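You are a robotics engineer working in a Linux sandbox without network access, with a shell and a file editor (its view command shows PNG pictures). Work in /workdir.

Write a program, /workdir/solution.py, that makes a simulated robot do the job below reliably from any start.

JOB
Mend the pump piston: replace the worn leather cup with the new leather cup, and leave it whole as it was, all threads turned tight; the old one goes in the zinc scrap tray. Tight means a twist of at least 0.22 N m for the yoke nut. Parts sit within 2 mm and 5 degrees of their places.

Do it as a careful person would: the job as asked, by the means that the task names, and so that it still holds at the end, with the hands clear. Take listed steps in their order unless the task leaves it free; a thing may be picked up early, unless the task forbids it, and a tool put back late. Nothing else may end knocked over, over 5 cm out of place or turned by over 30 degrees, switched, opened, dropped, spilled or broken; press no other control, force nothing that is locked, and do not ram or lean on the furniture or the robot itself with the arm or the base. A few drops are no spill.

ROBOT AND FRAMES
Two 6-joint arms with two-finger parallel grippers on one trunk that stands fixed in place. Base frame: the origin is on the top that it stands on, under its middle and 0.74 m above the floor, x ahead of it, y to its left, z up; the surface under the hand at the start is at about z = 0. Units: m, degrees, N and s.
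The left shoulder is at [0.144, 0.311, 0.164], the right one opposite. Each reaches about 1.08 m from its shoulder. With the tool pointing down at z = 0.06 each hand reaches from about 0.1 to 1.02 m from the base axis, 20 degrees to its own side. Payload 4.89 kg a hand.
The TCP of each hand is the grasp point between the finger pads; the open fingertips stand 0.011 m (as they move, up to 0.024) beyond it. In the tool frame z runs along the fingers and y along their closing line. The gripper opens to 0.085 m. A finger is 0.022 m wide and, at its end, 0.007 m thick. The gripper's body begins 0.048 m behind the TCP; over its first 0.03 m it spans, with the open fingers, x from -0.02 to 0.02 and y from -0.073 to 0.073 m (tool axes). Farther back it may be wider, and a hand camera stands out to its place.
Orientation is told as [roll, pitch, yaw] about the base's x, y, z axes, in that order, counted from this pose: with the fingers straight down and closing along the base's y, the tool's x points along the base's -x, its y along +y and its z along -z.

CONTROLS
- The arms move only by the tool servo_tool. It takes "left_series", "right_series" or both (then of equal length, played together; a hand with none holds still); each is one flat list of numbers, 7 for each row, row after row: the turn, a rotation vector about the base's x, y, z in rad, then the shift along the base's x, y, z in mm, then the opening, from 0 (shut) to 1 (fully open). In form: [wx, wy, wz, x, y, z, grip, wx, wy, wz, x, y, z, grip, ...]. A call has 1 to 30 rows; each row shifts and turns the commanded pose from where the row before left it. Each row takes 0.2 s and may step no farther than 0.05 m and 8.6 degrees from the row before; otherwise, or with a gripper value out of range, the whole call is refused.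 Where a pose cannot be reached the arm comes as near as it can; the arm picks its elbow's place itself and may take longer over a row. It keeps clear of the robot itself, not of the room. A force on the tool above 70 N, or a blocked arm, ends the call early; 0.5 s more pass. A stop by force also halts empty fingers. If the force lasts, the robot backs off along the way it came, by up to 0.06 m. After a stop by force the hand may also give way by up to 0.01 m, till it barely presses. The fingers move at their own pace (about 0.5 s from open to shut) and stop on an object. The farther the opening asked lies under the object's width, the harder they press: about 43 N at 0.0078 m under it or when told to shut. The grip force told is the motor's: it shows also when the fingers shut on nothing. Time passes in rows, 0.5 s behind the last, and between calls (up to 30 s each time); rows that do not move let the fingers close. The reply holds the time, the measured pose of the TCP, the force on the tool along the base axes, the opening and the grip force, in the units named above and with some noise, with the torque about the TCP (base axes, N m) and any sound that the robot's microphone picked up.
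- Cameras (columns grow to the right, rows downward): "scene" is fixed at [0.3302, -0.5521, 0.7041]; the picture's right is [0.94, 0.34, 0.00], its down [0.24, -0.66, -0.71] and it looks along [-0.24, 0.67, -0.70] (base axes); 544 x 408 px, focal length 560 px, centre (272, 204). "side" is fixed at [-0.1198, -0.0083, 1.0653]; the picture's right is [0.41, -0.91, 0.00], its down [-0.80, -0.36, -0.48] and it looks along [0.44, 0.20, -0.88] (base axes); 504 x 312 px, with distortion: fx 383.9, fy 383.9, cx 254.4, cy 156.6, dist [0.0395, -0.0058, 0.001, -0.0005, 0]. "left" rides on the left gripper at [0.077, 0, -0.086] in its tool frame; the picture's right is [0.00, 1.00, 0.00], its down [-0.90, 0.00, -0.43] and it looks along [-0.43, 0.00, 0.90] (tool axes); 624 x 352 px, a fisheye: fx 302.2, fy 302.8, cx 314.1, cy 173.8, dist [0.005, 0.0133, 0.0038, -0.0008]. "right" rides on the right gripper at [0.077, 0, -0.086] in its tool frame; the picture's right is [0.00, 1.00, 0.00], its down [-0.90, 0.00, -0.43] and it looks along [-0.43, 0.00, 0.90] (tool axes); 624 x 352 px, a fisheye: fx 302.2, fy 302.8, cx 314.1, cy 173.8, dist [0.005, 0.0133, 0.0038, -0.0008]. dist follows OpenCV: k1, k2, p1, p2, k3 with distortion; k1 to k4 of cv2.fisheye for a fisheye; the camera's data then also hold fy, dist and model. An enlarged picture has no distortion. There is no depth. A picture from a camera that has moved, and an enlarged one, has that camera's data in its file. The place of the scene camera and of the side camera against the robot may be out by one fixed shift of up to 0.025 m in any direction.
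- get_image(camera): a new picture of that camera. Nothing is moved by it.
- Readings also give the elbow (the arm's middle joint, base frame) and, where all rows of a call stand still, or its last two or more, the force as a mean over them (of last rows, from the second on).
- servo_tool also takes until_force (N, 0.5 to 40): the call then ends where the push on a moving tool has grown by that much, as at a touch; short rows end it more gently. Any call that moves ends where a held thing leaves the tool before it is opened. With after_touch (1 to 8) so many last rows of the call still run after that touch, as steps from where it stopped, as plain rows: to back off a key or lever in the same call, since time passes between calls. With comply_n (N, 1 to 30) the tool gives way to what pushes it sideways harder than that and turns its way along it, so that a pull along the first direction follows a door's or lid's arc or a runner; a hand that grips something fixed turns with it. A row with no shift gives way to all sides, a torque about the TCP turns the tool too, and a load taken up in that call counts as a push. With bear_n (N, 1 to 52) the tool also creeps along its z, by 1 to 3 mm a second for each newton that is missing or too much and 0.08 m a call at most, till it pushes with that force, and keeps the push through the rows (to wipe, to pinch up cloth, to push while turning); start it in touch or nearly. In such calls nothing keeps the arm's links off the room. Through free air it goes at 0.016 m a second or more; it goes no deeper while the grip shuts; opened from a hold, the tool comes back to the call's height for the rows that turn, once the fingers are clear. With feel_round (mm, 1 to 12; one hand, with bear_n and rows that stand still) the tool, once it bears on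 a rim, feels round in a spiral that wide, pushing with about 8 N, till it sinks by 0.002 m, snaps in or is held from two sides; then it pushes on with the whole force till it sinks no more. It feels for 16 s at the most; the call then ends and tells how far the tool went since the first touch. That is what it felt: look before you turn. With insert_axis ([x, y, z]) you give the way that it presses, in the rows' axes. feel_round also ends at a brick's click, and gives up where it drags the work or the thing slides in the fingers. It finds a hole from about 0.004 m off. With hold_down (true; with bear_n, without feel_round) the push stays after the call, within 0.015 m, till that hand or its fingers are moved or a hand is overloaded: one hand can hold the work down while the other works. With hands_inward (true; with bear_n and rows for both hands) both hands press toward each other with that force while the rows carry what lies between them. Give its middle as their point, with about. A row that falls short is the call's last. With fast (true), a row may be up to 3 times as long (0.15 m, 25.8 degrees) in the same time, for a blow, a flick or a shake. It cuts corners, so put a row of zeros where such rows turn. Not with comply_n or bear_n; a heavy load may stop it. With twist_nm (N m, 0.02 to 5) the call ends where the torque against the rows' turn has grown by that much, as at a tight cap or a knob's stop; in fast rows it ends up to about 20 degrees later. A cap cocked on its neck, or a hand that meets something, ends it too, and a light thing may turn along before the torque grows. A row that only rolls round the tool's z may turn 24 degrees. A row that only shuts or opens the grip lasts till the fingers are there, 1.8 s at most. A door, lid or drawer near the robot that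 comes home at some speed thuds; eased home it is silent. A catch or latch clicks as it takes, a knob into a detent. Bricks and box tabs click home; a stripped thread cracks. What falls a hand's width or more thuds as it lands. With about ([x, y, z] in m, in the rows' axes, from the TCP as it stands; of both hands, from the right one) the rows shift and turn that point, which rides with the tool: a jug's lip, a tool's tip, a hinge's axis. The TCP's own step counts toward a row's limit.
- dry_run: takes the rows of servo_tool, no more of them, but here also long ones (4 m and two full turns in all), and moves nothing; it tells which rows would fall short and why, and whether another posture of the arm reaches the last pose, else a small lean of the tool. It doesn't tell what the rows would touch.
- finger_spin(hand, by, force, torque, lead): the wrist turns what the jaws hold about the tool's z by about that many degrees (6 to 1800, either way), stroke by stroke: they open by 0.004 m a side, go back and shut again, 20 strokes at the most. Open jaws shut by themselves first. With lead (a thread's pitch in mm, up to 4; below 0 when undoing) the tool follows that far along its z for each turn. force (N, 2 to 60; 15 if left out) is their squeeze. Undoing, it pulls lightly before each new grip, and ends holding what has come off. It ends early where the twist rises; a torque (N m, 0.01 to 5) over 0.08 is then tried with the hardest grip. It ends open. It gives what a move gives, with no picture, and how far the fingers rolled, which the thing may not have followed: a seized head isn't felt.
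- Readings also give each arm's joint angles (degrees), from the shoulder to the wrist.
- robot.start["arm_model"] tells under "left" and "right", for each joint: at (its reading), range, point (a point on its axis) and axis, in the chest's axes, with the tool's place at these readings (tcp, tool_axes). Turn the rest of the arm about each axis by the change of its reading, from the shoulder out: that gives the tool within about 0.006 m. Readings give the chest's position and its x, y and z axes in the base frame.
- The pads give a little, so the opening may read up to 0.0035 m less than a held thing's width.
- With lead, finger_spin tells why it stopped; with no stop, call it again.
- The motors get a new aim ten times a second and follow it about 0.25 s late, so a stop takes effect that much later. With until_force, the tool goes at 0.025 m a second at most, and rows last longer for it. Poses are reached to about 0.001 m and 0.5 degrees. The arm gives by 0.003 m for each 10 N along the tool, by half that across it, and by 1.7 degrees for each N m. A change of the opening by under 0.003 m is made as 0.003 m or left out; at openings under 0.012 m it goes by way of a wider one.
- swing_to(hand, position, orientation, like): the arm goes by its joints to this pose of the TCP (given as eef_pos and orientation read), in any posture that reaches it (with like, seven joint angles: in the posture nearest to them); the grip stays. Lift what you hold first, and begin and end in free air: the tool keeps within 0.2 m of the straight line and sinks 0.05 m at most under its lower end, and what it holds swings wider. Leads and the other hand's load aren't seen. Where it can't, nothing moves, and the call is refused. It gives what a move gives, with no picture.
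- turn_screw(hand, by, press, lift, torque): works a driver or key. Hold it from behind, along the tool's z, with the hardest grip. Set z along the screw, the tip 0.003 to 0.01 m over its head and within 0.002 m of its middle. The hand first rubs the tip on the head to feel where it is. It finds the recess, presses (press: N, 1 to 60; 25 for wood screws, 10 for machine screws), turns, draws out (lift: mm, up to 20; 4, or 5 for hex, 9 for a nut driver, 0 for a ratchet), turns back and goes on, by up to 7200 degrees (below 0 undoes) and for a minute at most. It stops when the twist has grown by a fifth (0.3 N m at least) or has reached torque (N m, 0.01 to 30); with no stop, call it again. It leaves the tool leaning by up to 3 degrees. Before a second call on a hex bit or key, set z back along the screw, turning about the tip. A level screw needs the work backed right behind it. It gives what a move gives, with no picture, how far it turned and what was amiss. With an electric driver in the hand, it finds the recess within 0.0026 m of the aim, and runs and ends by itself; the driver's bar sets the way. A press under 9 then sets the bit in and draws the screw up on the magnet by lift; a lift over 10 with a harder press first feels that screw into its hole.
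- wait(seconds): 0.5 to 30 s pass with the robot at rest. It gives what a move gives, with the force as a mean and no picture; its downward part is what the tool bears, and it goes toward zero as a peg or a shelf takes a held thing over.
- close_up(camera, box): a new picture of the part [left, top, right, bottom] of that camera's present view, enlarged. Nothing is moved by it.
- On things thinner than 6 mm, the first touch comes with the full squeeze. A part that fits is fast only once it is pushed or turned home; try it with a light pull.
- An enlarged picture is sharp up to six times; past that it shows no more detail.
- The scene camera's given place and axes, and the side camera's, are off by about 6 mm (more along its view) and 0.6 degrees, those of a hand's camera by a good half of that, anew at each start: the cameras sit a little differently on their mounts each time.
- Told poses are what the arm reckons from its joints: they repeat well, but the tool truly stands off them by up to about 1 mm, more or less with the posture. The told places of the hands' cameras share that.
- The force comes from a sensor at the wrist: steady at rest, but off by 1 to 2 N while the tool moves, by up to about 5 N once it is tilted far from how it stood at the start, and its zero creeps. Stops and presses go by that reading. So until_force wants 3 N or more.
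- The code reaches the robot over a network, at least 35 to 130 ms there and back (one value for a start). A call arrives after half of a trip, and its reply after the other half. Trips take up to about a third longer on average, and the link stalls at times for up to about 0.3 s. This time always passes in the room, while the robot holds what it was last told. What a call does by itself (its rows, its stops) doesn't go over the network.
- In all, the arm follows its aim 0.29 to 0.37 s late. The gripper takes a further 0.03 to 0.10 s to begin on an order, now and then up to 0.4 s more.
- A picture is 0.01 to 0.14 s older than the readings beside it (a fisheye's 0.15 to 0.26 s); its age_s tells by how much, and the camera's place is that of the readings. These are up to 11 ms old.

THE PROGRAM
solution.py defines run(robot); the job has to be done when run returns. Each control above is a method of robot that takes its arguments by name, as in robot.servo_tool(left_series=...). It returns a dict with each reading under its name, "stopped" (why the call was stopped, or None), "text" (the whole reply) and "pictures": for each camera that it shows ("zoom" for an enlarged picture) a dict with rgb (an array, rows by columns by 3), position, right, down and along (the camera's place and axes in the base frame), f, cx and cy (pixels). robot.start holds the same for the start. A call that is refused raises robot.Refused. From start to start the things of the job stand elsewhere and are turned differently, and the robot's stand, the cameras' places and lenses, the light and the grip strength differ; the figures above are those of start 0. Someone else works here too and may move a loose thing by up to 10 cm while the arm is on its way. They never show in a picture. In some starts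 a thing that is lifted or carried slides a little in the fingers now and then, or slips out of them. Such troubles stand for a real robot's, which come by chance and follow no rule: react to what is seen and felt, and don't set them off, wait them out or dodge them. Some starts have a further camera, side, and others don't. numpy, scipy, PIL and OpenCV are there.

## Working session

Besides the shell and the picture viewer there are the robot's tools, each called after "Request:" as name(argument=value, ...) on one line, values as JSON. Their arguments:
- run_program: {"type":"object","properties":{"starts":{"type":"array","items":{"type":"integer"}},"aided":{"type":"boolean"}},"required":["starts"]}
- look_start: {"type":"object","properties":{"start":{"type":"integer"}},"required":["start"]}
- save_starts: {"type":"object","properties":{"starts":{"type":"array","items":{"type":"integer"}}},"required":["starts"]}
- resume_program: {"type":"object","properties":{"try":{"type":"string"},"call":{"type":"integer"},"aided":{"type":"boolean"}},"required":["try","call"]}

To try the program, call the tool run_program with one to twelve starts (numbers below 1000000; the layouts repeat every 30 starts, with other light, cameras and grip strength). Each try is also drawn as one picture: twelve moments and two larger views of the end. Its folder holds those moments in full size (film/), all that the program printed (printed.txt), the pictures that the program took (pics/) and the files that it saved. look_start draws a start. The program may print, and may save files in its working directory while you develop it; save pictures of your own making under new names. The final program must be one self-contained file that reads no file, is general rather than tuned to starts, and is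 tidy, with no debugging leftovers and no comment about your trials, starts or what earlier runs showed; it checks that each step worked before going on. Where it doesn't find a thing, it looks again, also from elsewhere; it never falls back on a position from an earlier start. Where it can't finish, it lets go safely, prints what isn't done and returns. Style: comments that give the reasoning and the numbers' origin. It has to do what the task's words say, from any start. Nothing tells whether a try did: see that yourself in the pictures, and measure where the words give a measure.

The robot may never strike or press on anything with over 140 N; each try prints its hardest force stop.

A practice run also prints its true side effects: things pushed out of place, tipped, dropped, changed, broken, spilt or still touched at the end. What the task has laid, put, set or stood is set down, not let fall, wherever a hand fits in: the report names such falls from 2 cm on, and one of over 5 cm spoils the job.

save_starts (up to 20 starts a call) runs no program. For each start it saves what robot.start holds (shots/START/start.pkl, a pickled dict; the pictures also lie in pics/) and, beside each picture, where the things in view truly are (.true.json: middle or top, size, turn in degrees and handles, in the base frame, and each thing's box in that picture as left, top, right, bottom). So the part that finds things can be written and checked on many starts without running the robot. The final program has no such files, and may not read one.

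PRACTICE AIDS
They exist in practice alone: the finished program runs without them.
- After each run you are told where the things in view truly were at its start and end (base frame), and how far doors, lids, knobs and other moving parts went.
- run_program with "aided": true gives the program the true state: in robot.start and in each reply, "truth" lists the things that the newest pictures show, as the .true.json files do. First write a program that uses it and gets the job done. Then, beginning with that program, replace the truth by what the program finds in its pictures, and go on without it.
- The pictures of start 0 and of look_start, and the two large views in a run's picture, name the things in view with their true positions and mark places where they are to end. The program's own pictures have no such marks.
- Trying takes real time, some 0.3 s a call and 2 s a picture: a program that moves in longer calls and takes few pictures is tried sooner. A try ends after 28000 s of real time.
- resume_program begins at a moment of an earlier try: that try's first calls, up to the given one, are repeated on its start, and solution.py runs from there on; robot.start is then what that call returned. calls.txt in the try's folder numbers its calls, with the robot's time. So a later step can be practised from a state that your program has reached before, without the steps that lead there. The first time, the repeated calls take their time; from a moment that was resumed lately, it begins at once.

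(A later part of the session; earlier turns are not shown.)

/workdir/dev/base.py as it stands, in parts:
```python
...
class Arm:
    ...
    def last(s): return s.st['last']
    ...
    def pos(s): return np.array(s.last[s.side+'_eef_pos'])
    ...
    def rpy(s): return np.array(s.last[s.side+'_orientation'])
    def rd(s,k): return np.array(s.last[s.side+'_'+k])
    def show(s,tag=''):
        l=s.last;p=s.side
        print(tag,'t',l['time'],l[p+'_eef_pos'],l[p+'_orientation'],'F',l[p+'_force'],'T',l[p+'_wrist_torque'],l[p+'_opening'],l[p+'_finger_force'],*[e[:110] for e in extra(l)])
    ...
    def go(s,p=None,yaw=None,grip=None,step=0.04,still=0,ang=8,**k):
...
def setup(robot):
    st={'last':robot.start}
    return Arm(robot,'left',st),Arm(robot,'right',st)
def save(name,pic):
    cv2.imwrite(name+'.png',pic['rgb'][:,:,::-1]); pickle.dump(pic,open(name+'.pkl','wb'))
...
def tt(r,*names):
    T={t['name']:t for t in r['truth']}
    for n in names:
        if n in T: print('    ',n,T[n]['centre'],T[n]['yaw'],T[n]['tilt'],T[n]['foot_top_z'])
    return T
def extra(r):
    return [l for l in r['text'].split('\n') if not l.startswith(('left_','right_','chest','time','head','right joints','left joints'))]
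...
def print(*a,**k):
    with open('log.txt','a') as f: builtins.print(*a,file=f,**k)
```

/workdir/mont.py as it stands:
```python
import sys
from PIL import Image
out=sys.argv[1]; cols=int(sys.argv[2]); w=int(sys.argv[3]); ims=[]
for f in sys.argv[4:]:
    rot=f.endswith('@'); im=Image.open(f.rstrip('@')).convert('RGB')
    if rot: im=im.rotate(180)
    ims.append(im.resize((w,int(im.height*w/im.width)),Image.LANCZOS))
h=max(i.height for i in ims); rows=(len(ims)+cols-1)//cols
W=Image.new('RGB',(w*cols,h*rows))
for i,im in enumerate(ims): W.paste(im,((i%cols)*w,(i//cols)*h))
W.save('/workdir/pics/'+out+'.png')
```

View /workdir/pics/m2.png

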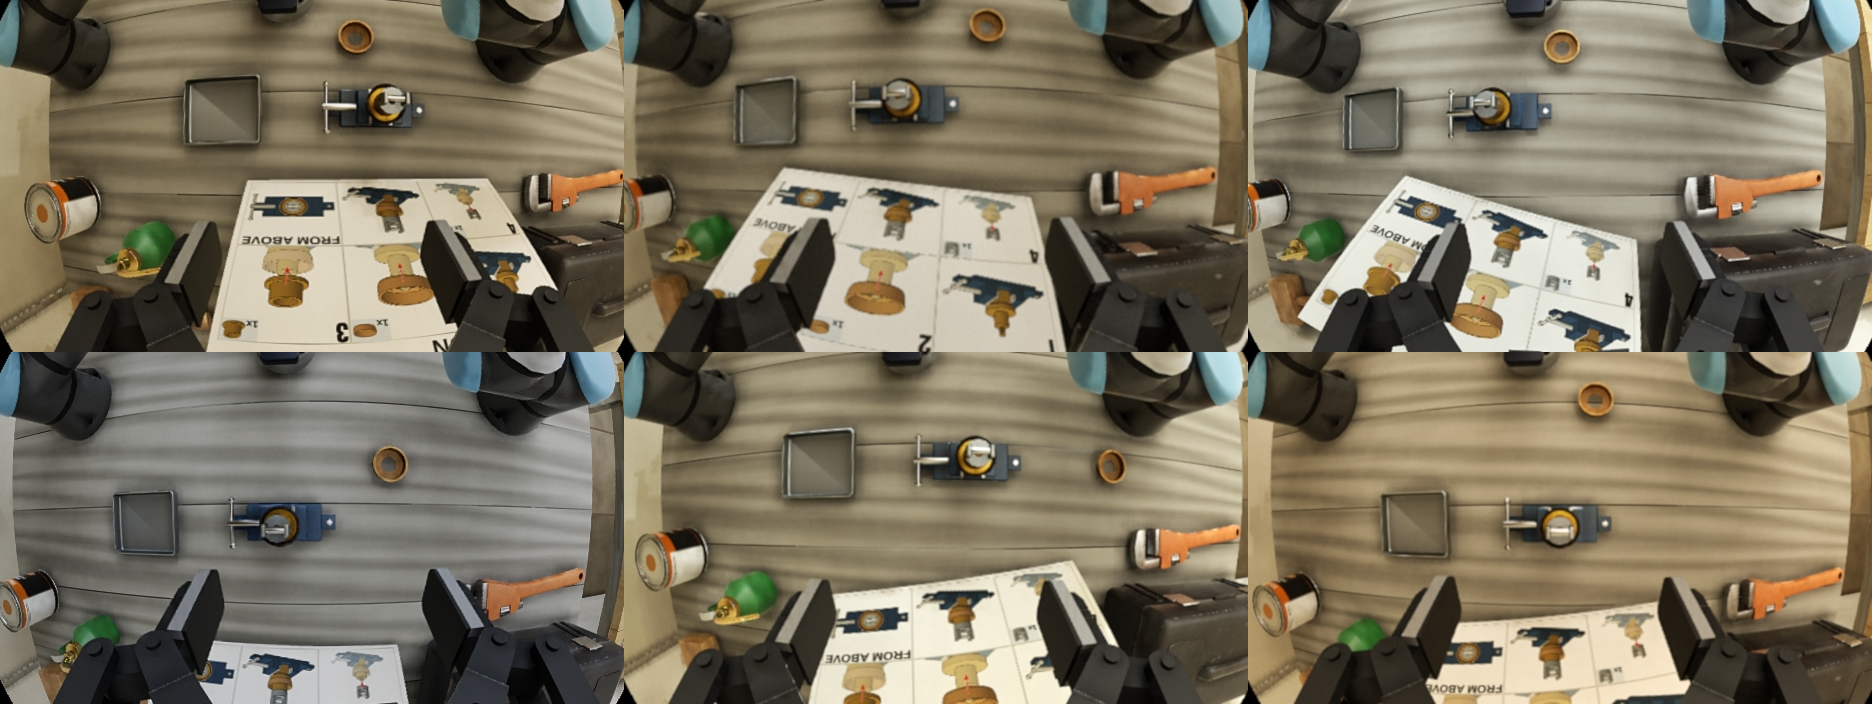

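View /workdir/pics/m3.png

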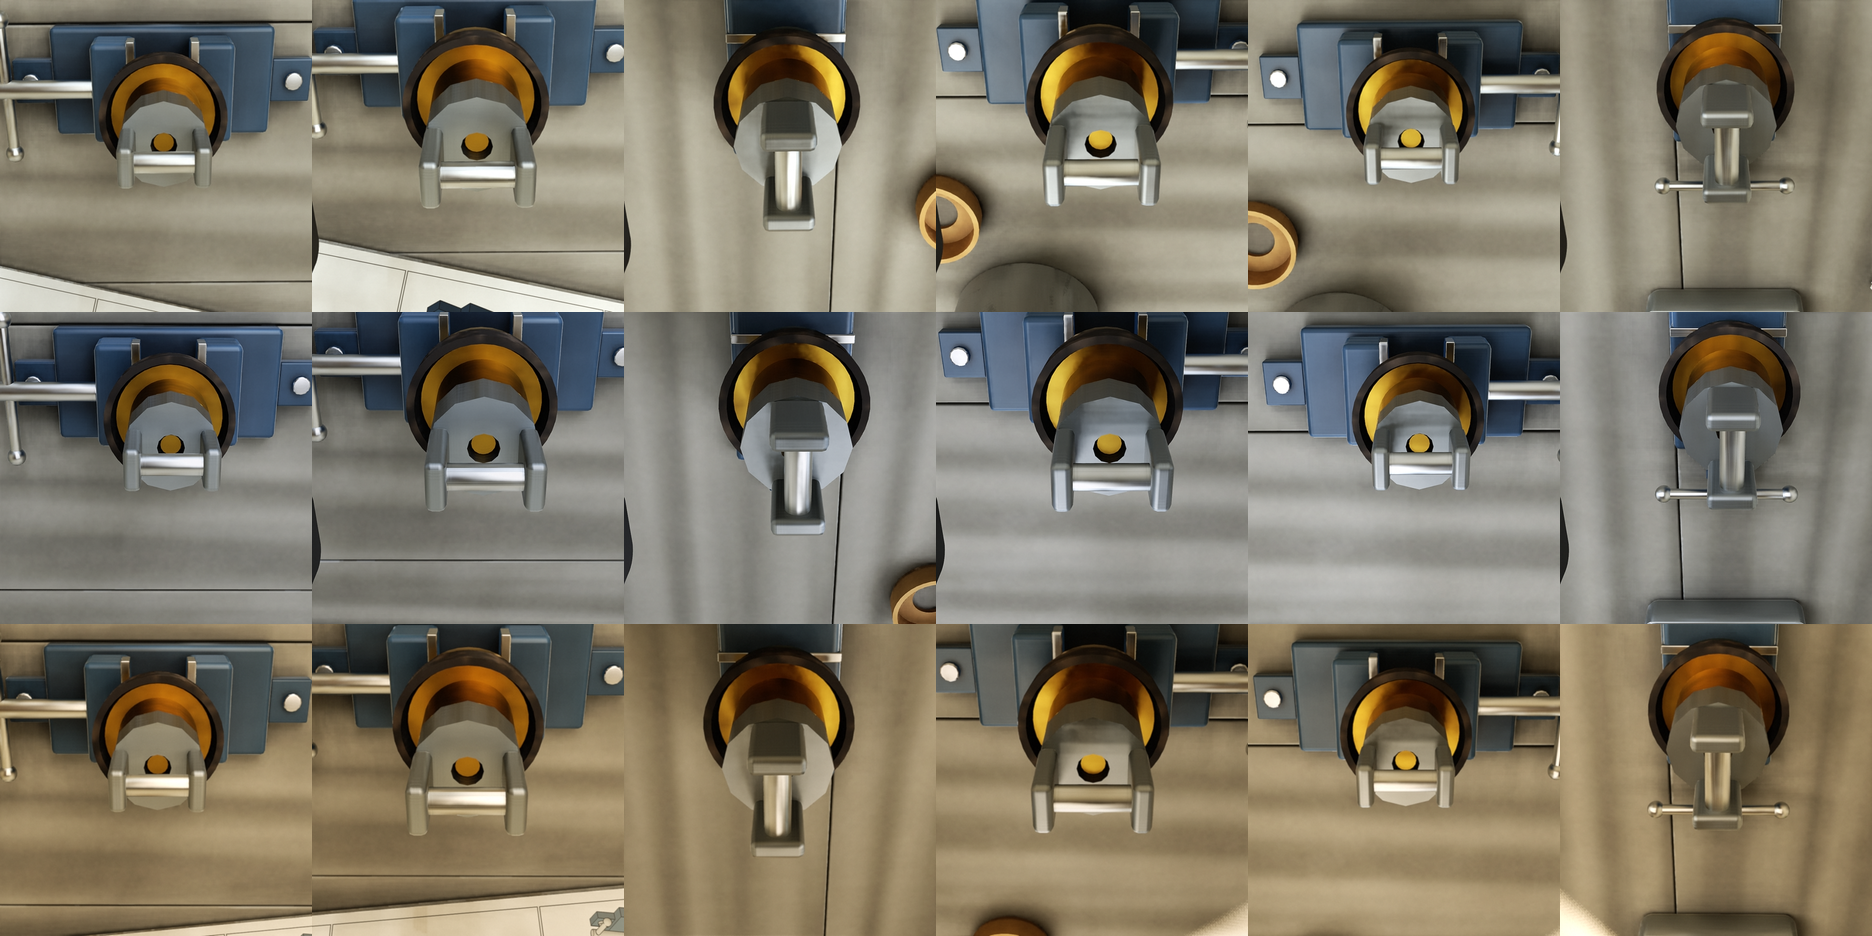

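```bash
cd /workdir; df -h . | tail -1; cat > dev/dims.py <<'E'
import numpy as np, cv2, pickle
from scipy.optimize import least_squares
from scipy.spatial.transform import Rotation as Rot
from scipy.ndimage import map_coordinates
L=lambda f:pickle.load(open('runs/'+f+'.pkl','rb'))
def proj(p,P,c):
    R=np.stack([p['right'],p['down'],p['along']],1); o=p['position']*1000+R@c[:3]; R=R@Rot.from_rotvec(np.radians(c[3:6])).as_matrix()
    q=(P-o)@R; return q[:,:2]/q[:,2:]*p['f']+[p['cx']-.5,p['cy']-.5]
D=dict(cupo=[28.5,17],cupi=[25.5,17],hole=[12.4,4],holeb=[12.4,0],cupb=[27.5,0],rto=[17,28],rti=[12.3,28],rf=[23.5,4],rfb=[23.5,0],
  bf=[25,58],bfb=[25,48],bo=[12,85],bi=[10,87],bb=[12,58],st=[4,101])
# name, xy, z0, circles(name, arc centre rel. to the direction toward the camera, half width)
V=[('005_start4/ringz','c',[('cupo',58,0,120),('cupi',58,0,120),('rto',62,0,180),('rti',62,0,180),('rf',62,0,100),('st',0,0,180)]),
('005_start4/cupz','c',[('cupo',58,0,180),('cupi',58,0,180),('bo',0,0,100),('bi',0,0,90),('st',0,0,180)]),
('005_start4/bodyz','c',[('bf',0,0,140),('bfb',0,0,40),('bo',0,0,100),('bi',0,0,90),('st',0,0,180),('bb',0,0,60)]),
('005_start4/body2z','c',[('bf',0,0,130),('bfb',0,0,60),('bo',0,0,80),('bi',0,0,90),('st',0,0,180),('bb',0,0,60)]),
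('005_start4/ring2z','r',[('rto',0,0,180),('rti',0,0,180),('rf',0,0,100),('rfb',0,0,40)]),
('007_start4/newz','n',[('cupo',0,0,180),('cupi',0,0,180),('hole',0,0,70),('holeb',0,180,50),('cupb',0,0,40)]),
('007_start4/g1','g',[('cupo',0,0,180),('cupi',0,0,180),('hole',0,0,70),('cupb',0,0,50)]),
('005_start4/trayz','t',[('cupo',4,0,180),('cupi',4,0,180),('hole',4,0,70),('holeb',4,180,60),('cupb',4,0,30)]),
('007_start4/cupon','c',[('bo',0,0,100),('bi',0,0,90),('st',0,0,180)])]
XY=dict(c=[300,100],r=[400,130],n=[243,285],g=[243,285],t=[300,-150])
pics=[L(v[0]) for v in V]; dk=list(D); xk=list(XY)
x=np.r_[np.zeros(6),np.ravel([XY[k] for k in xk]),np.ravel([D[k] for k in dk])].astype(float); x0=x.copy()
def pts(x,i,da=0):
    v=V[i];p=pics[i]; xy=x[6+2*xk.index(v[1]):][:2]; out=[]
    a0=np.arctan2(*(p['position'][:2]*1000-XY[v[1]])[::-1])
    for n,z0,ac,hw in v[2]:
        r,z=x[6+2*len(xk)+2*dk.index(n):][:2]; a=a0+np.radians(ac+np.arange(-hw,hw,5.))+da
        out.append(np.c_[xy[0]+r*np.cos(a),xy[1]+r*np.sin(a),0*a+z+z0])
    return proj(p,np.vstack(out),x)
ims=[cv2.GaussianBlur(np.log(p['rgb'].astype(np.float32)+15),(0,0),1.2) for p in pics]
def nrm(x,i):
    u=pts(x,i); t=pts(x,i,1e-3)-u; t/=np.linalg.norm(t,axis=1)[:,None]; return u,np.c_[-t[:,1],t[:,0]]
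def samp(i,q): return cv2.remap(ims[i],q[...,0].astype(np.float32),q[...,1].astype(np.float32),cv2.INTER_LINEAR)
for it,k in enumerate((8,8,6,5,4,3,3)):
    M=[]
    for i in range(len(V)):
        u,n=nrm(x,i)
        if it==0:
            S=np.mgrid[-36:37:2,-36:37:2].reshape(2,-1).T; q=u[None]+S[:,None]
            g=np.linalg.norm(samp(i,q+3*n)-samp(i,q-3*n),axis=2); u=u+S[(g/(g+.3)).mean(1).argmax()]
        s=np.arange(-k,k+.1,.25); q=u[:,None]+s[None,:,None]*n[:,None]
        g=np.linalg.norm(samp(i,q+n[:,None])-samp(i,q-n[:,None]),axis=2); M.append((u+s[g.argmax(1)][:,None]*n,n))
    w=np.r_[[.1]*3,[1]*3,[1]*(2*len(xk)),np.ravel([[.3,30 if k in('cupo','cupi','rto','rti','bf','bb','holeb','cupb','rfb') else .3] for k in dk])]
    f=lambda x:np.concatenate([((pts(x,i)-m)*n).sum(1) for i,(m,n) in enumerate(M)]+[(x-x0)*w])
    r=least_squares(f,x,loss='soft_l1'); x=r.x
print(np.median(abs(r.fun)),x[:6].round(2),x[6:6+2*len(xk)].round(1)); print({k:tuple(x[6+2*len(xk)+2*i:][:2].round(2).tolist()) for i,k in enumerate(dk)})
# nut in the hand: back-project a few hand-picked corners
np.save('dev/cam4.npy',x[:6])
E
python3 dev/dims.py; python3 mont.py m1 2 936 runs/007_start4/g4.png runs/009_start6/cal2.png
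```

```text
/dev/vda        252G  1.6G   80G   2% /
0.5042115762437609 [-2.03  2.5  -6.41  0.17  0.03  0.11] [ 300.4  101.   400.3  131.3  244.2  286.   245.6  286.4  300.6 -149.6]
{'cupo': (29.07, 16.92), 'cupi': (25.88, 17.0), 'hole': (12.94, 3.47), 'holeb': (13.37, 0.0), 'cupb': (27.06, 0.01), 'rto': (17.76, 28.19), 'rti': (12.6, 28.24), 'rf': (24.0, 6.13), 'rfb': (23.31, -0.0), 'bf': (25.36, 57.96), 'bfb': (23.87, 41.51), 'bo': (12.3, 84.34), 'bi': (10.2, 86.44), 'bb': (12.16, 58.64), 'st': (4.1, 102.53)}
```

View /workdir/pics/m1.png

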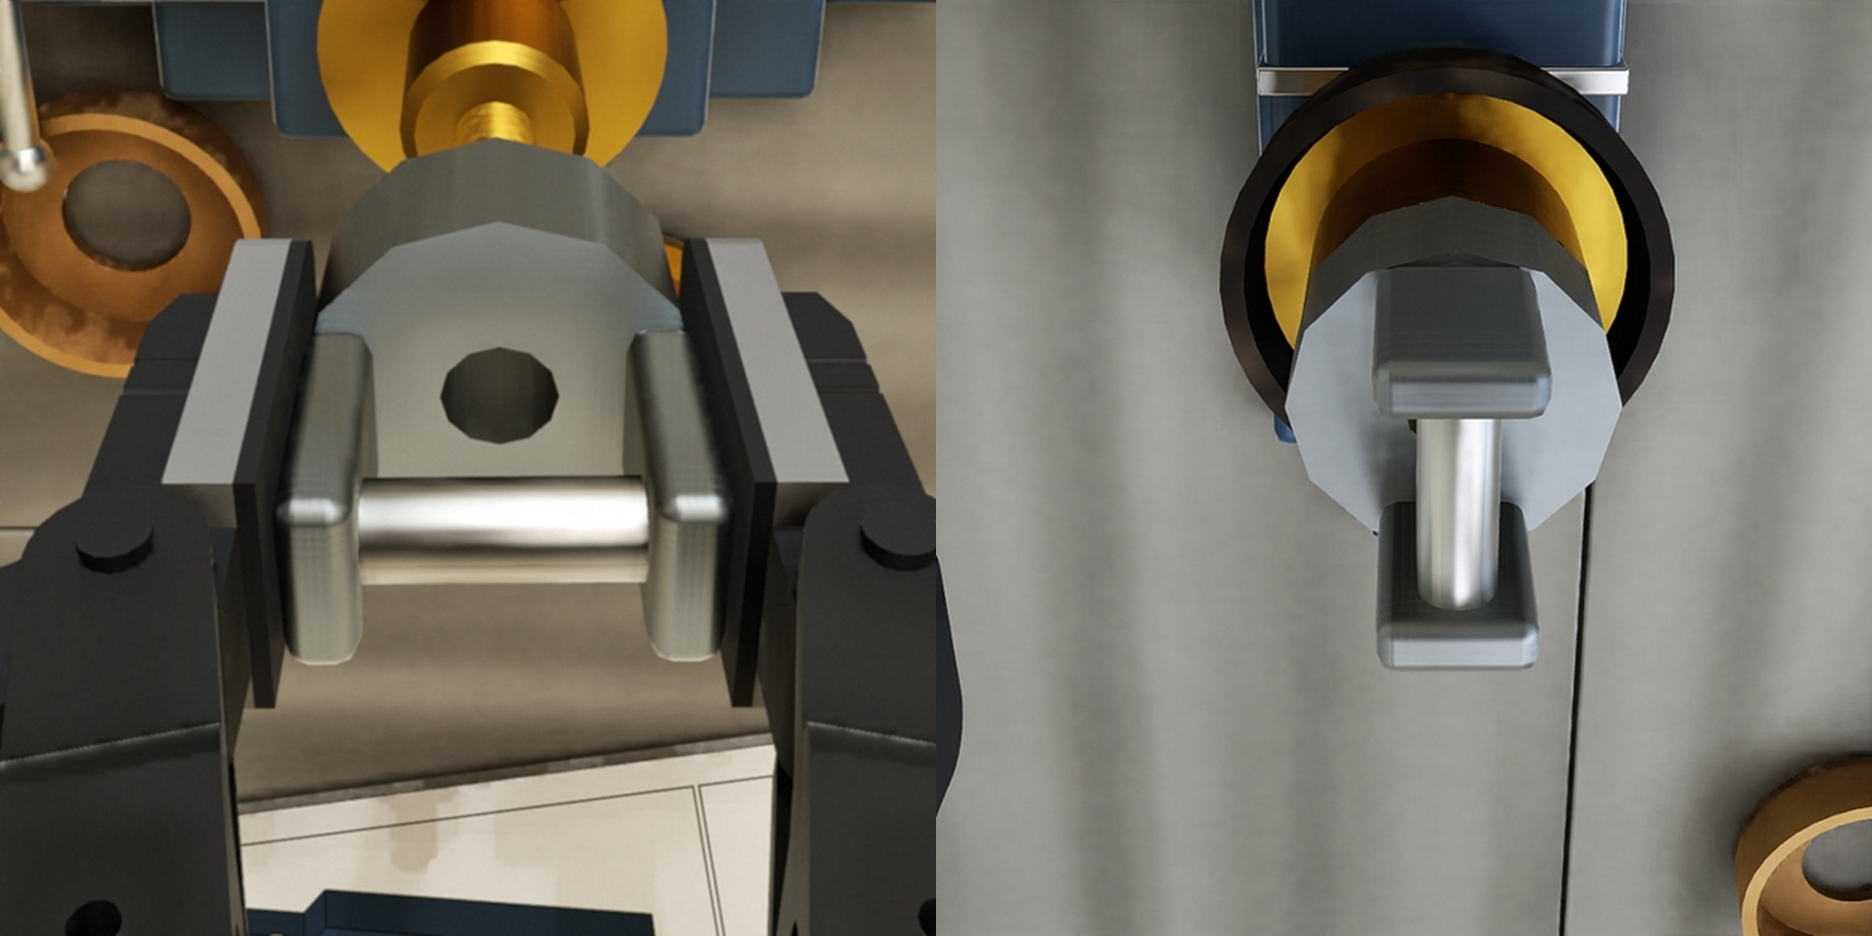

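```bash
cd /workdir; tail -qn3 runs/009_start9/log.txt runs/009_start18/log.txt | cut -c1-20; cat > dev/e8.py <<'E'
def run(robot):
    L,R=setup(robot)
    T=tt(robot.start); c=np.array(T['yoke nut']['centre'][:2])
    e=lambda t:print(t,np.round((R.pos-R.p)*1000,1),R.rpy.tolist(),R.last['time'])
    R.z(0.38); R.go([*c,0.38],0); e('far'); R.z(0.2); e('down')
    R.go(still=3); e('still'); R.st['last']=robot.wait(seconds=2); e('wait')
    R.z(0.17,step=0.0015); e('slow'); R.go(still=3); e('still')
    R.go(R.p+[0.0005,0,0]); e('+.5x');R.go(R.p+[0.0005,0,0]); e('+.5x');R.go(R.p+[-0.001,0,0]); e('-1x')
    R.z(0.22,yaw=180); e('a'); R.z(0.17,yaw=-90); e('b'); R.go(still=3); e('still'); R.z(0.2,yaw=0); e('c'); R.z(0.17,grip=0.55); e('d')
    R.z(0.116,still=2); e('at nut'); R.go(grip=0.3); R.go(still=3); R.show()
    for i in range(8):
        R.go(yaw=R.yaw+(1 if i<5 else 10),still=2); R.show(); tt(R.last,'yoke nut')
    R.go(yaw=90,ang=23); R.show()
    R.go(yaw=-40,ang=3,twist_nm=0.1); R.show(); R.go(still=2); R.show(); tt(R.last,'yoke nut')
    for i in range(16):
        R.go(yaw=R.yaw-(2 if i<10 else 5),still=2); R.show(); tt(R.last,'yoke nut')
E
cat dev/base.py dev/e8.py > solution.py
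```

```text
[-0.5  0.3 -0.3] [ 1
[-0.6  0.   0.3] [ 1
[-0.4  0.3 -0.9] [ -
[-0.2 -0.3 -0.1] [ 1
[-0.5 -0.7  0.5] [ 1
[-0.3 -0.6 -1.3] [ -
```

Request:
run_program(starts=[6], aided=true)

```text
start 6: the program ran to its end; ended at 91 s after 47 calls; force stops 0; side effects: pp yoke is still touched; picture: runs/010_start6/film.png
truly, at the start (base frame, m): new leather cup middle [0.206, 0.169, 0.009], turned -110.0 degrees; spreader ring middle [0.3, 0.0, 0.076], turned -90.0 degrees; yoke nut middle [0.3, 0.0, 0.11], turned -90.0 degrees; worn leather cup middle [0.3, 0.0, 0.067], turned -90.0 degrees; scrap top [0.3, -0.25, 0.004], turned -90.0 degrees; tool box lid middle [0.619, 0.45, 0.167], turned to -0.0 degrees (shut 0.0, open 105.0); oil can middle [0.52, -0.36, 0.093], turned -75.0 degrees; leaflet middle [0.613, -0.013, 0.133], turned -91.0 degrees; tool box middle [0.62, 0.45, 0.062], turned -92.0 degrees; pipe wrench middle [0.43, 0.47, 0.015], turned -84.0 degrees; zinc scrap tray middle [0.3, -0.25, 0.011], turned -90.0 degrees; wood varnish tin middle [0.46, -0.57, 0.059], turned -90.0 degrees
truly, at the end (base frame, m): new leather cup middle [0.206, 0.169, 0.009], turned -110.0 degrees; spreader ring middle [0.3, 0.0, 0.076], turned -90.0 degrees; yoke nut middle [0.3, 0.0, 0.11], turned -110.0 degrees; worn leather cup middle [0.3, 0.0, 0.066], turned -90.0 degrees; scrap top [0.3, -0.25, 0.004], turned -90.0 degrees; zinc scrap tray middle [0.3, -0.25, 0.011], turned -90.0 degrees; tool box lid middle [0.619, 0.45, 0.167], turned to -0.0 degrees (shut 0.0, open 105.0); leaflet middle [0.613, -0.013, 0.133], turned -91.0 degrees; tool box middle [0.62, 0.45, 0.062], turned -92.0 degrees; pipe wrench middle [0.43,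 0.47, 0.015], turned -84.0 degrees
truly, parts that move: tool box lid turns from 0 (shut) to 105 (open) degrees: -0 at the start, -0 to -0 on the way, -0 at the end
```

```bash
cd /workdir; python3 - <<'E'
import re
t=open('runs/010_start6/log.txt').read()
t=re.sub(r'\n +yoke nut \[.*?\] (\S+).*',r' nut \1',t)
t=re.sub(r' t \S+ \[.*?\]','',t)
print(t)
E
```

```text
far [-0.6  0.6  0.1] [-0.1, -0.1, 0.0] 3.6
down [-0.6  0.4 -0.2] [-0.1, 0.0, 0.0] 5.3
still [-0.7  0.3 -0.1] [0.0, 0.0, 0.0] 6.9
wait [-0.7  0.3 -0.2] [0.0, 0.0, 0.0] 9.5
slow [-0.4  0.4  0.2] [0.0, 0.0, 0.0] 14.3
still [-0.4  0.4  0.3] [0.0, 0.0, 0.0] 15.9
+.5x [-0.2  0.7  0.3] [0.0, 0.0, 0.0] 16.9
+.5x [-0.7  0.7  0.3] [0.0, 0.0, 0.0] 18.0
-1x [-0.6  0.3  0.2] [0.0, 0.0, 0.0] 19.0
a [-0.5  0.4  0.8] [-0.2, 0.0, -179.8] 24.4
b [-0.5  0.4 -0.8] [-0.2, 0.0, -90.0] 32.8
still [-0.5  0.4 -0.8] [-0.2, 0.0, -89.9] 34.4
c [-0.3  0.4 -0.6] [0.1, 0.0, 0.3] 37.6
d [-0.5  0.2 -0.1] [0.1, 0.0, 0.2] 39.2
at nut [-0.3  0.5 -0.7] [0.1, 0.0, 0.2] 40.8
 [0.0, 0.0, 0.2] F [-0.3, -2.7, 0.1] T [0.05, -0.12, 0.05] 0.036 33.2
 [0.0, 0.0, 1.1] F [-0.3, -0.4, 0.6] T [0.14, -0.08, -0.05] 0.036 32.8 nut -89.0
 [0.0, 0.0, 2.1] F [0.4, 1.3, 0.4] T [-0.04, -0.06, -0.05] 0.036 32.5 nut -88.0
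 [0.0, 0.0, 3.0] F [0.4, 0.2, 0.4] T [0.12, -0.04, -0.02] 0.036 32.4 nut -87.0
 [0.0, 0.0, 4.0] F [0.5, 0.0, 0.4] T [-0.11, 0.05, -0.07] 0.036 32.8 nut -86.0
 [0.0, 0.0, 5.0] F [-0.1, -0.3, 0.4] T [0.08, -0.01, 0.04] 0.036 32.7 nut -85.0
 [0.0, 0.0, 15.0] F [0.2, 1.4, 0.2] T [-0.01, -0.08, 0.04] 0.036 32.5 nut -75.0
 [0.0, 0.0, 25.2] F [0.4, 1.3, 0.3] T [-0.17, -0.05, 0.04] 0.036 32.6 nut -65.0
 [0.0, 0.0, 35.1] F [-0.1, 0.7, 0.4] T [-0.05, 0.0, 0.02] 0.036 33.1 nut -55.0
 [0.0, 0.1, 90.2] F [0.9, -3.6, 0.5] T [0.0, -0.14, -0.04] 0.036 33.0
 [-0.1, 0.2, -3.8] F [0.4, 1.4, 0.5] T [-0.09, -0.07, -0.21] 0.036 32.5 stopped in row 3 (right hand): the torque grew by the amount asked; the commanded pose is now the measured one
 [-0.1, 0.2, -3.3] F [-0.5, -0.6, 0.5] T [0.19, -0.06, 0.01] 0.036 32.4 nut -94.0
 [-0.1, 0.2, -4.9] F [-0.6, -0.2, 1.7] T [-0.22, 0.05, 0.04] 0.036 32.9 nut -95.0
 [-0.1, 0.2, -7.0] F [0.0, -0.2, 0.4] T [0.28, -0.11, 0.07] 0.036 32.7 nut -97.0
 [-0.1, 0.2, -8.9] F [-0.7, -0.8, 2.1] T [-0.06, 0.02, 0.06] 0.036 32.8 nut -99.0
 [-0.1, 0.2, -10.6] F [0.7, 0.7, 0.2] T [0.01, -0.01, 0.23] 0.036 32.4 nut -101.0
 [-0.1, 0.2, -12.4] F [0.3, 0.4, 0.3] T [-0.06, 0.02, 0.26] 0.036 32.8 nut -101.0
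 [-0.1, 0.2, -14.7] F [0.4, 0.5, 0.1] T [0.01, 0.0, 0.23] 0.036 32.6 nut -101.0
 [-0.1, 0.3, -16.7] F [-0.2, -0.5, 1.0] T [0.02, 0.02, 0.18] 0.0356 32.1 nut -101.0
 [-0.1, 0.3, -18.7] F [-0.5, -0.3, 0.5] T [0.26, -0.18, 0.24] 0.0356 32.4 nut -101.0
 [-0.1, 0.1, -20.8] F [-0.9, -1.5, 2.3] T [0.07, 0.07, 0.12] 0.0356 31.5 nut -103.0
 [-0.1, 0.2, -22.5] F [-0.9, -1.1, 2.0] T [-0.11, 0.07, 0.14] 0.0356 32.0 nut -105.0
 [0.0, 0.2, -27.2] F [0.3, 0.6, 0.6] T [-0.21, 0.25, 0.56] 0.036 32.2 nut -106.0
 [-0.1, 0.2, -31.9] F [-0.2, -0.4, 0.3] T [0.11, -0.15, 0.6] 0.036 31.3 nut -110.0
 [0.0, 0.2, -37.0] F [-0.3, 0.2, 2.0] T [-0.17, 0.21, 0.55] 0.0369 33.2 nut -110.0
 [0.0, 0.2, -42.4] F [-0.2, 3.0, 1.2] T [-0.16, 0.19, 0.46] 0.0372 32.7 nut -110.0
 [0.0, 0.2, -47.3] F [-0.2, -0.5, 0.6] T [0.1, -0.04, 0.38] 0.0372 32.7 nut -110.0
 [0.0, 0.2, -52.6] F [0.0, -0.1, 0.3] T [0.07, -0.06, 0.3] 0.0369 32.9 nut -110.0
```

```bash
cd /workdir; sed -n 17,22p runs/010_start6/calls.txt | tr '\n' ';'; cat > dev/e9.py <<'E'
def run(robot):
    L,R=setup(robot)
    R.p=np.array([0.3,0,0.116]); R.grip=0.3
    N=lambda t:print(t,R.last['time'],R.pos.tolist(),round(R.rpy[2]),R.rd('force').tolist(),R.rd('wrist_torque')[2],[(x['centre'],x['yaw'],x['tilt']) for x in R.last['truth'] if x['name']=='yoke nut'],str(R.last['stopped'])[:60])
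    for i in range(14):
        R.z(R.p[2]+0.00075,yaw=R.yaw+180,ang=23,fast=True)
        z=R.p[2]; R.z(z+0.005,step=0.0015,until_force=5)
        if i>9 or i==0: N(f'pull{i}')
        if not R.last['stopped']: break
        R.z(z); R.go(grip=0.55); R.go(yaw=0,ang=23,fast=True); R.go(grip=0.3)
    R.z(0.14); R.go([0.3,0,0.14],yaw=150,still=1); N('off')
    R.z(0.12,step=0.001,until_force=5); N('touch')
    R.go(yaw=60,bear_n=5,ang=8); N('start')
    z=R.p[2]; R.z(z+0.005,step=0.0015,until_force=5); N('pull'); R.z(z)
    for i in range(14):
        R.go(grip=0.55); R.go(yaw=(180 if i else 210),ang=23,fast=True); R.go(grip=0.3)
        R.z(R.p[2]-0.00075,yaw=R.yaw-180,ang=(23 if i<9 else 8),fast=i<9,twist_nm=0.15)
        if i>8 or R.last['stopped']: N(f'in{i}')
        if R.last['stopped']: break
    R.go(still=3); N('rest')
    R.st['last']=robot.finger_spin(hand='right',by=90,force=40,torque=0.35,lead=1.5); N('spin'); print(extra(R.last))
E
cat dev/base.py dev/e9.py > solution.py
```

```text
17 40.8 s servo_tool;18 42.0 s servo_tool;19 43.6 s servo_tool;20 45.0 s servo_tool;21 46.4 s servo_tool;22 47.8 s servo_tool;
```

Request:
resume_program(try="010_start6", call=19, aided=true)

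```text
start 6: the program ran to its end; ended at 280 s after 124 calls; force stops 0; side effects: none; picture: runs/011_start6/film.png
truly, at the start (base frame, m): new leather cup middle [0.206, 0.169, 0.009], turned -110.0 degrees; spreader ring middle [0.3, 0.0, 0.076], turned -90.0 degrees; yoke nut middle [0.3, 0.0, 0.11], turned -90.0 degrees; worn leather cup middle [0.3, 0.0, 0.067], turned -90.0 degrees; scrap top [0.3, -0.25, 0.004], turned -90.0 degrees; tool box lid middle [0.619, 0.45, 0.167], turned to -0.0 degrees (shut 0.0, open 105.0); oil can middle [0.52, -0.36, 0.093], turned -75.0 degrees; leaflet middle [0.613, -0.013, 0.133], turned -91.0 degrees; tool box middle [0.62, 0.45, 0.062], turned -92.0 degrees; pipe wrench middle [0.43, 0.47, 0.015], turned -84.0 degrees; zinc scrap tray middle [0.3, -0.25, 0.011], turned -90.0 degrees; wood varnish tin middle [0.46, -0.57, 0.059], turned -90.0 degrees
truly, at the end (base frame, m): new leather cup middle [0.206, 0.169, 0.009], turned -110.0 degrees; spreader ring middle [0.3, 0.0, 0.076], turned -90.0 degrees; yoke nut middle [0.3, 0.0, 0.11], turned -133.0 degrees; worn leather cup middle [0.3, 0.0, 0.066], turned -90.0 degrees; scrap top [0.3, -0.25, 0.004], turned -90.0 degrees; zinc scrap tray middle [0.3, -0.25, 0.011], turned -90.0 degrees; tool box lid middle [0.619, 0.45, 0.167], turned to -0.0 degrees (shut 0.0, open 105.0); leaflet middle [0.613, -0.013, 0.133], turned -91.0 degrees; tool box middle [0.62, 0.45, 0.062], turned -92.0 degrees; pipe wrench middle [0.43, 0.47, 0.015], turned -84.0 degrees
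truly, parts that move: tool box lid turns from 0 (shut) to 105 (open) degrees: -0 at the start, -0 to -0 on the way, -0 at the end
```

```bash
cd /workdir; cat runs/011_start6/log.txt
```

```text
pull0 47.2 [0.3, -0.0, 0.1161] 180 [0.5, -0.2, 0.2] -0.01 [([0.3, 0.0, 0.11], 90.0, 0)] stopped in row 3 (right hand): the force on the tool changed
pull10 143.2 [0.3, 0.0001, 0.1241] -180 [-0.3, 0.0, -0.1] 0.01 [([0.3, 0.0, 0.118], 92.0, 0)] stopped in row 4 (right hand): the force on the tool changed
pull11 153.0 [0.2996, -0.0002, 0.1302] 180 [0.0, 0.2, -1.8] -0.03 [([0.3, 0.0, 0.124], -88.0, 0)] None
off 155.8 [0.2995, 0.0003, 0.1403] 150 [0.3, 0.1, -1.1] -0.02 [([0.3, 0.0, 0.134], -118.0, 0)] None
touch 160.0 [0.2999, -0.0001, 0.1252] 150 [0.2, 0.0, 0.4] 0.01 [([0.3, 0.0, 0.119], -118.0, 0)] stopped in row 18 (right hand): the force on the tool change
start 163.1 [0.3, 0.0001, 0.1248] 60 [-0.6, 0.1, 3.0] 0.04 [([0.3, 0.0, 0.118], 152.0, 0)] None
pull 164.7 [0.3, 0.0001, 0.1248] 60 [-0.3, 0.2, -0.5] -0.04 [([0.3, 0.0, 0.118], 152.0, 0)] stopped in row 4 (right hand): the force on the tool changed
in9 245.6 [0.2997, -0.0002, 0.1169] 0 [2.2, -3.5, 0.1] 0.05 [([0.3, 0.0, 0.111], 151.0, 0)] None
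in10 256.2 [0.2997, -0.0, 0.1169] 0 [1.8, -3.3, 0.1] 0.03 [([0.3, 0.0, 0.11], -29.0, 0)] None
in11 264.9 [0.3002, 0.001, 0.1172] 84 [0.2, 2.3, 0.2] -0.09 [([0.3, 0.0, 0.11], -119.0, 0)] stopped in row 14 (right hand): the torque grew by the amoun
rest 266.5 [0.3001, 0.0009, 0.1172] 85 [0.0, 2.6, -0.3] -0.12 [([0.3, 0.0, 0.11], -119.0, 0)] None
spin 280.0 [0.3004, 0.0008, 0.1174] 62 [0.0, 0.0, 0.1] 0.0 [([0.3, 0.0, 0.11], -133.0, 0)] the twist at the wrist rose to the torque asked for
['fingers rolled: 17.0', 'strokes: 2', 'stopped: the twist at the wrist rose to the torque asked for']
```

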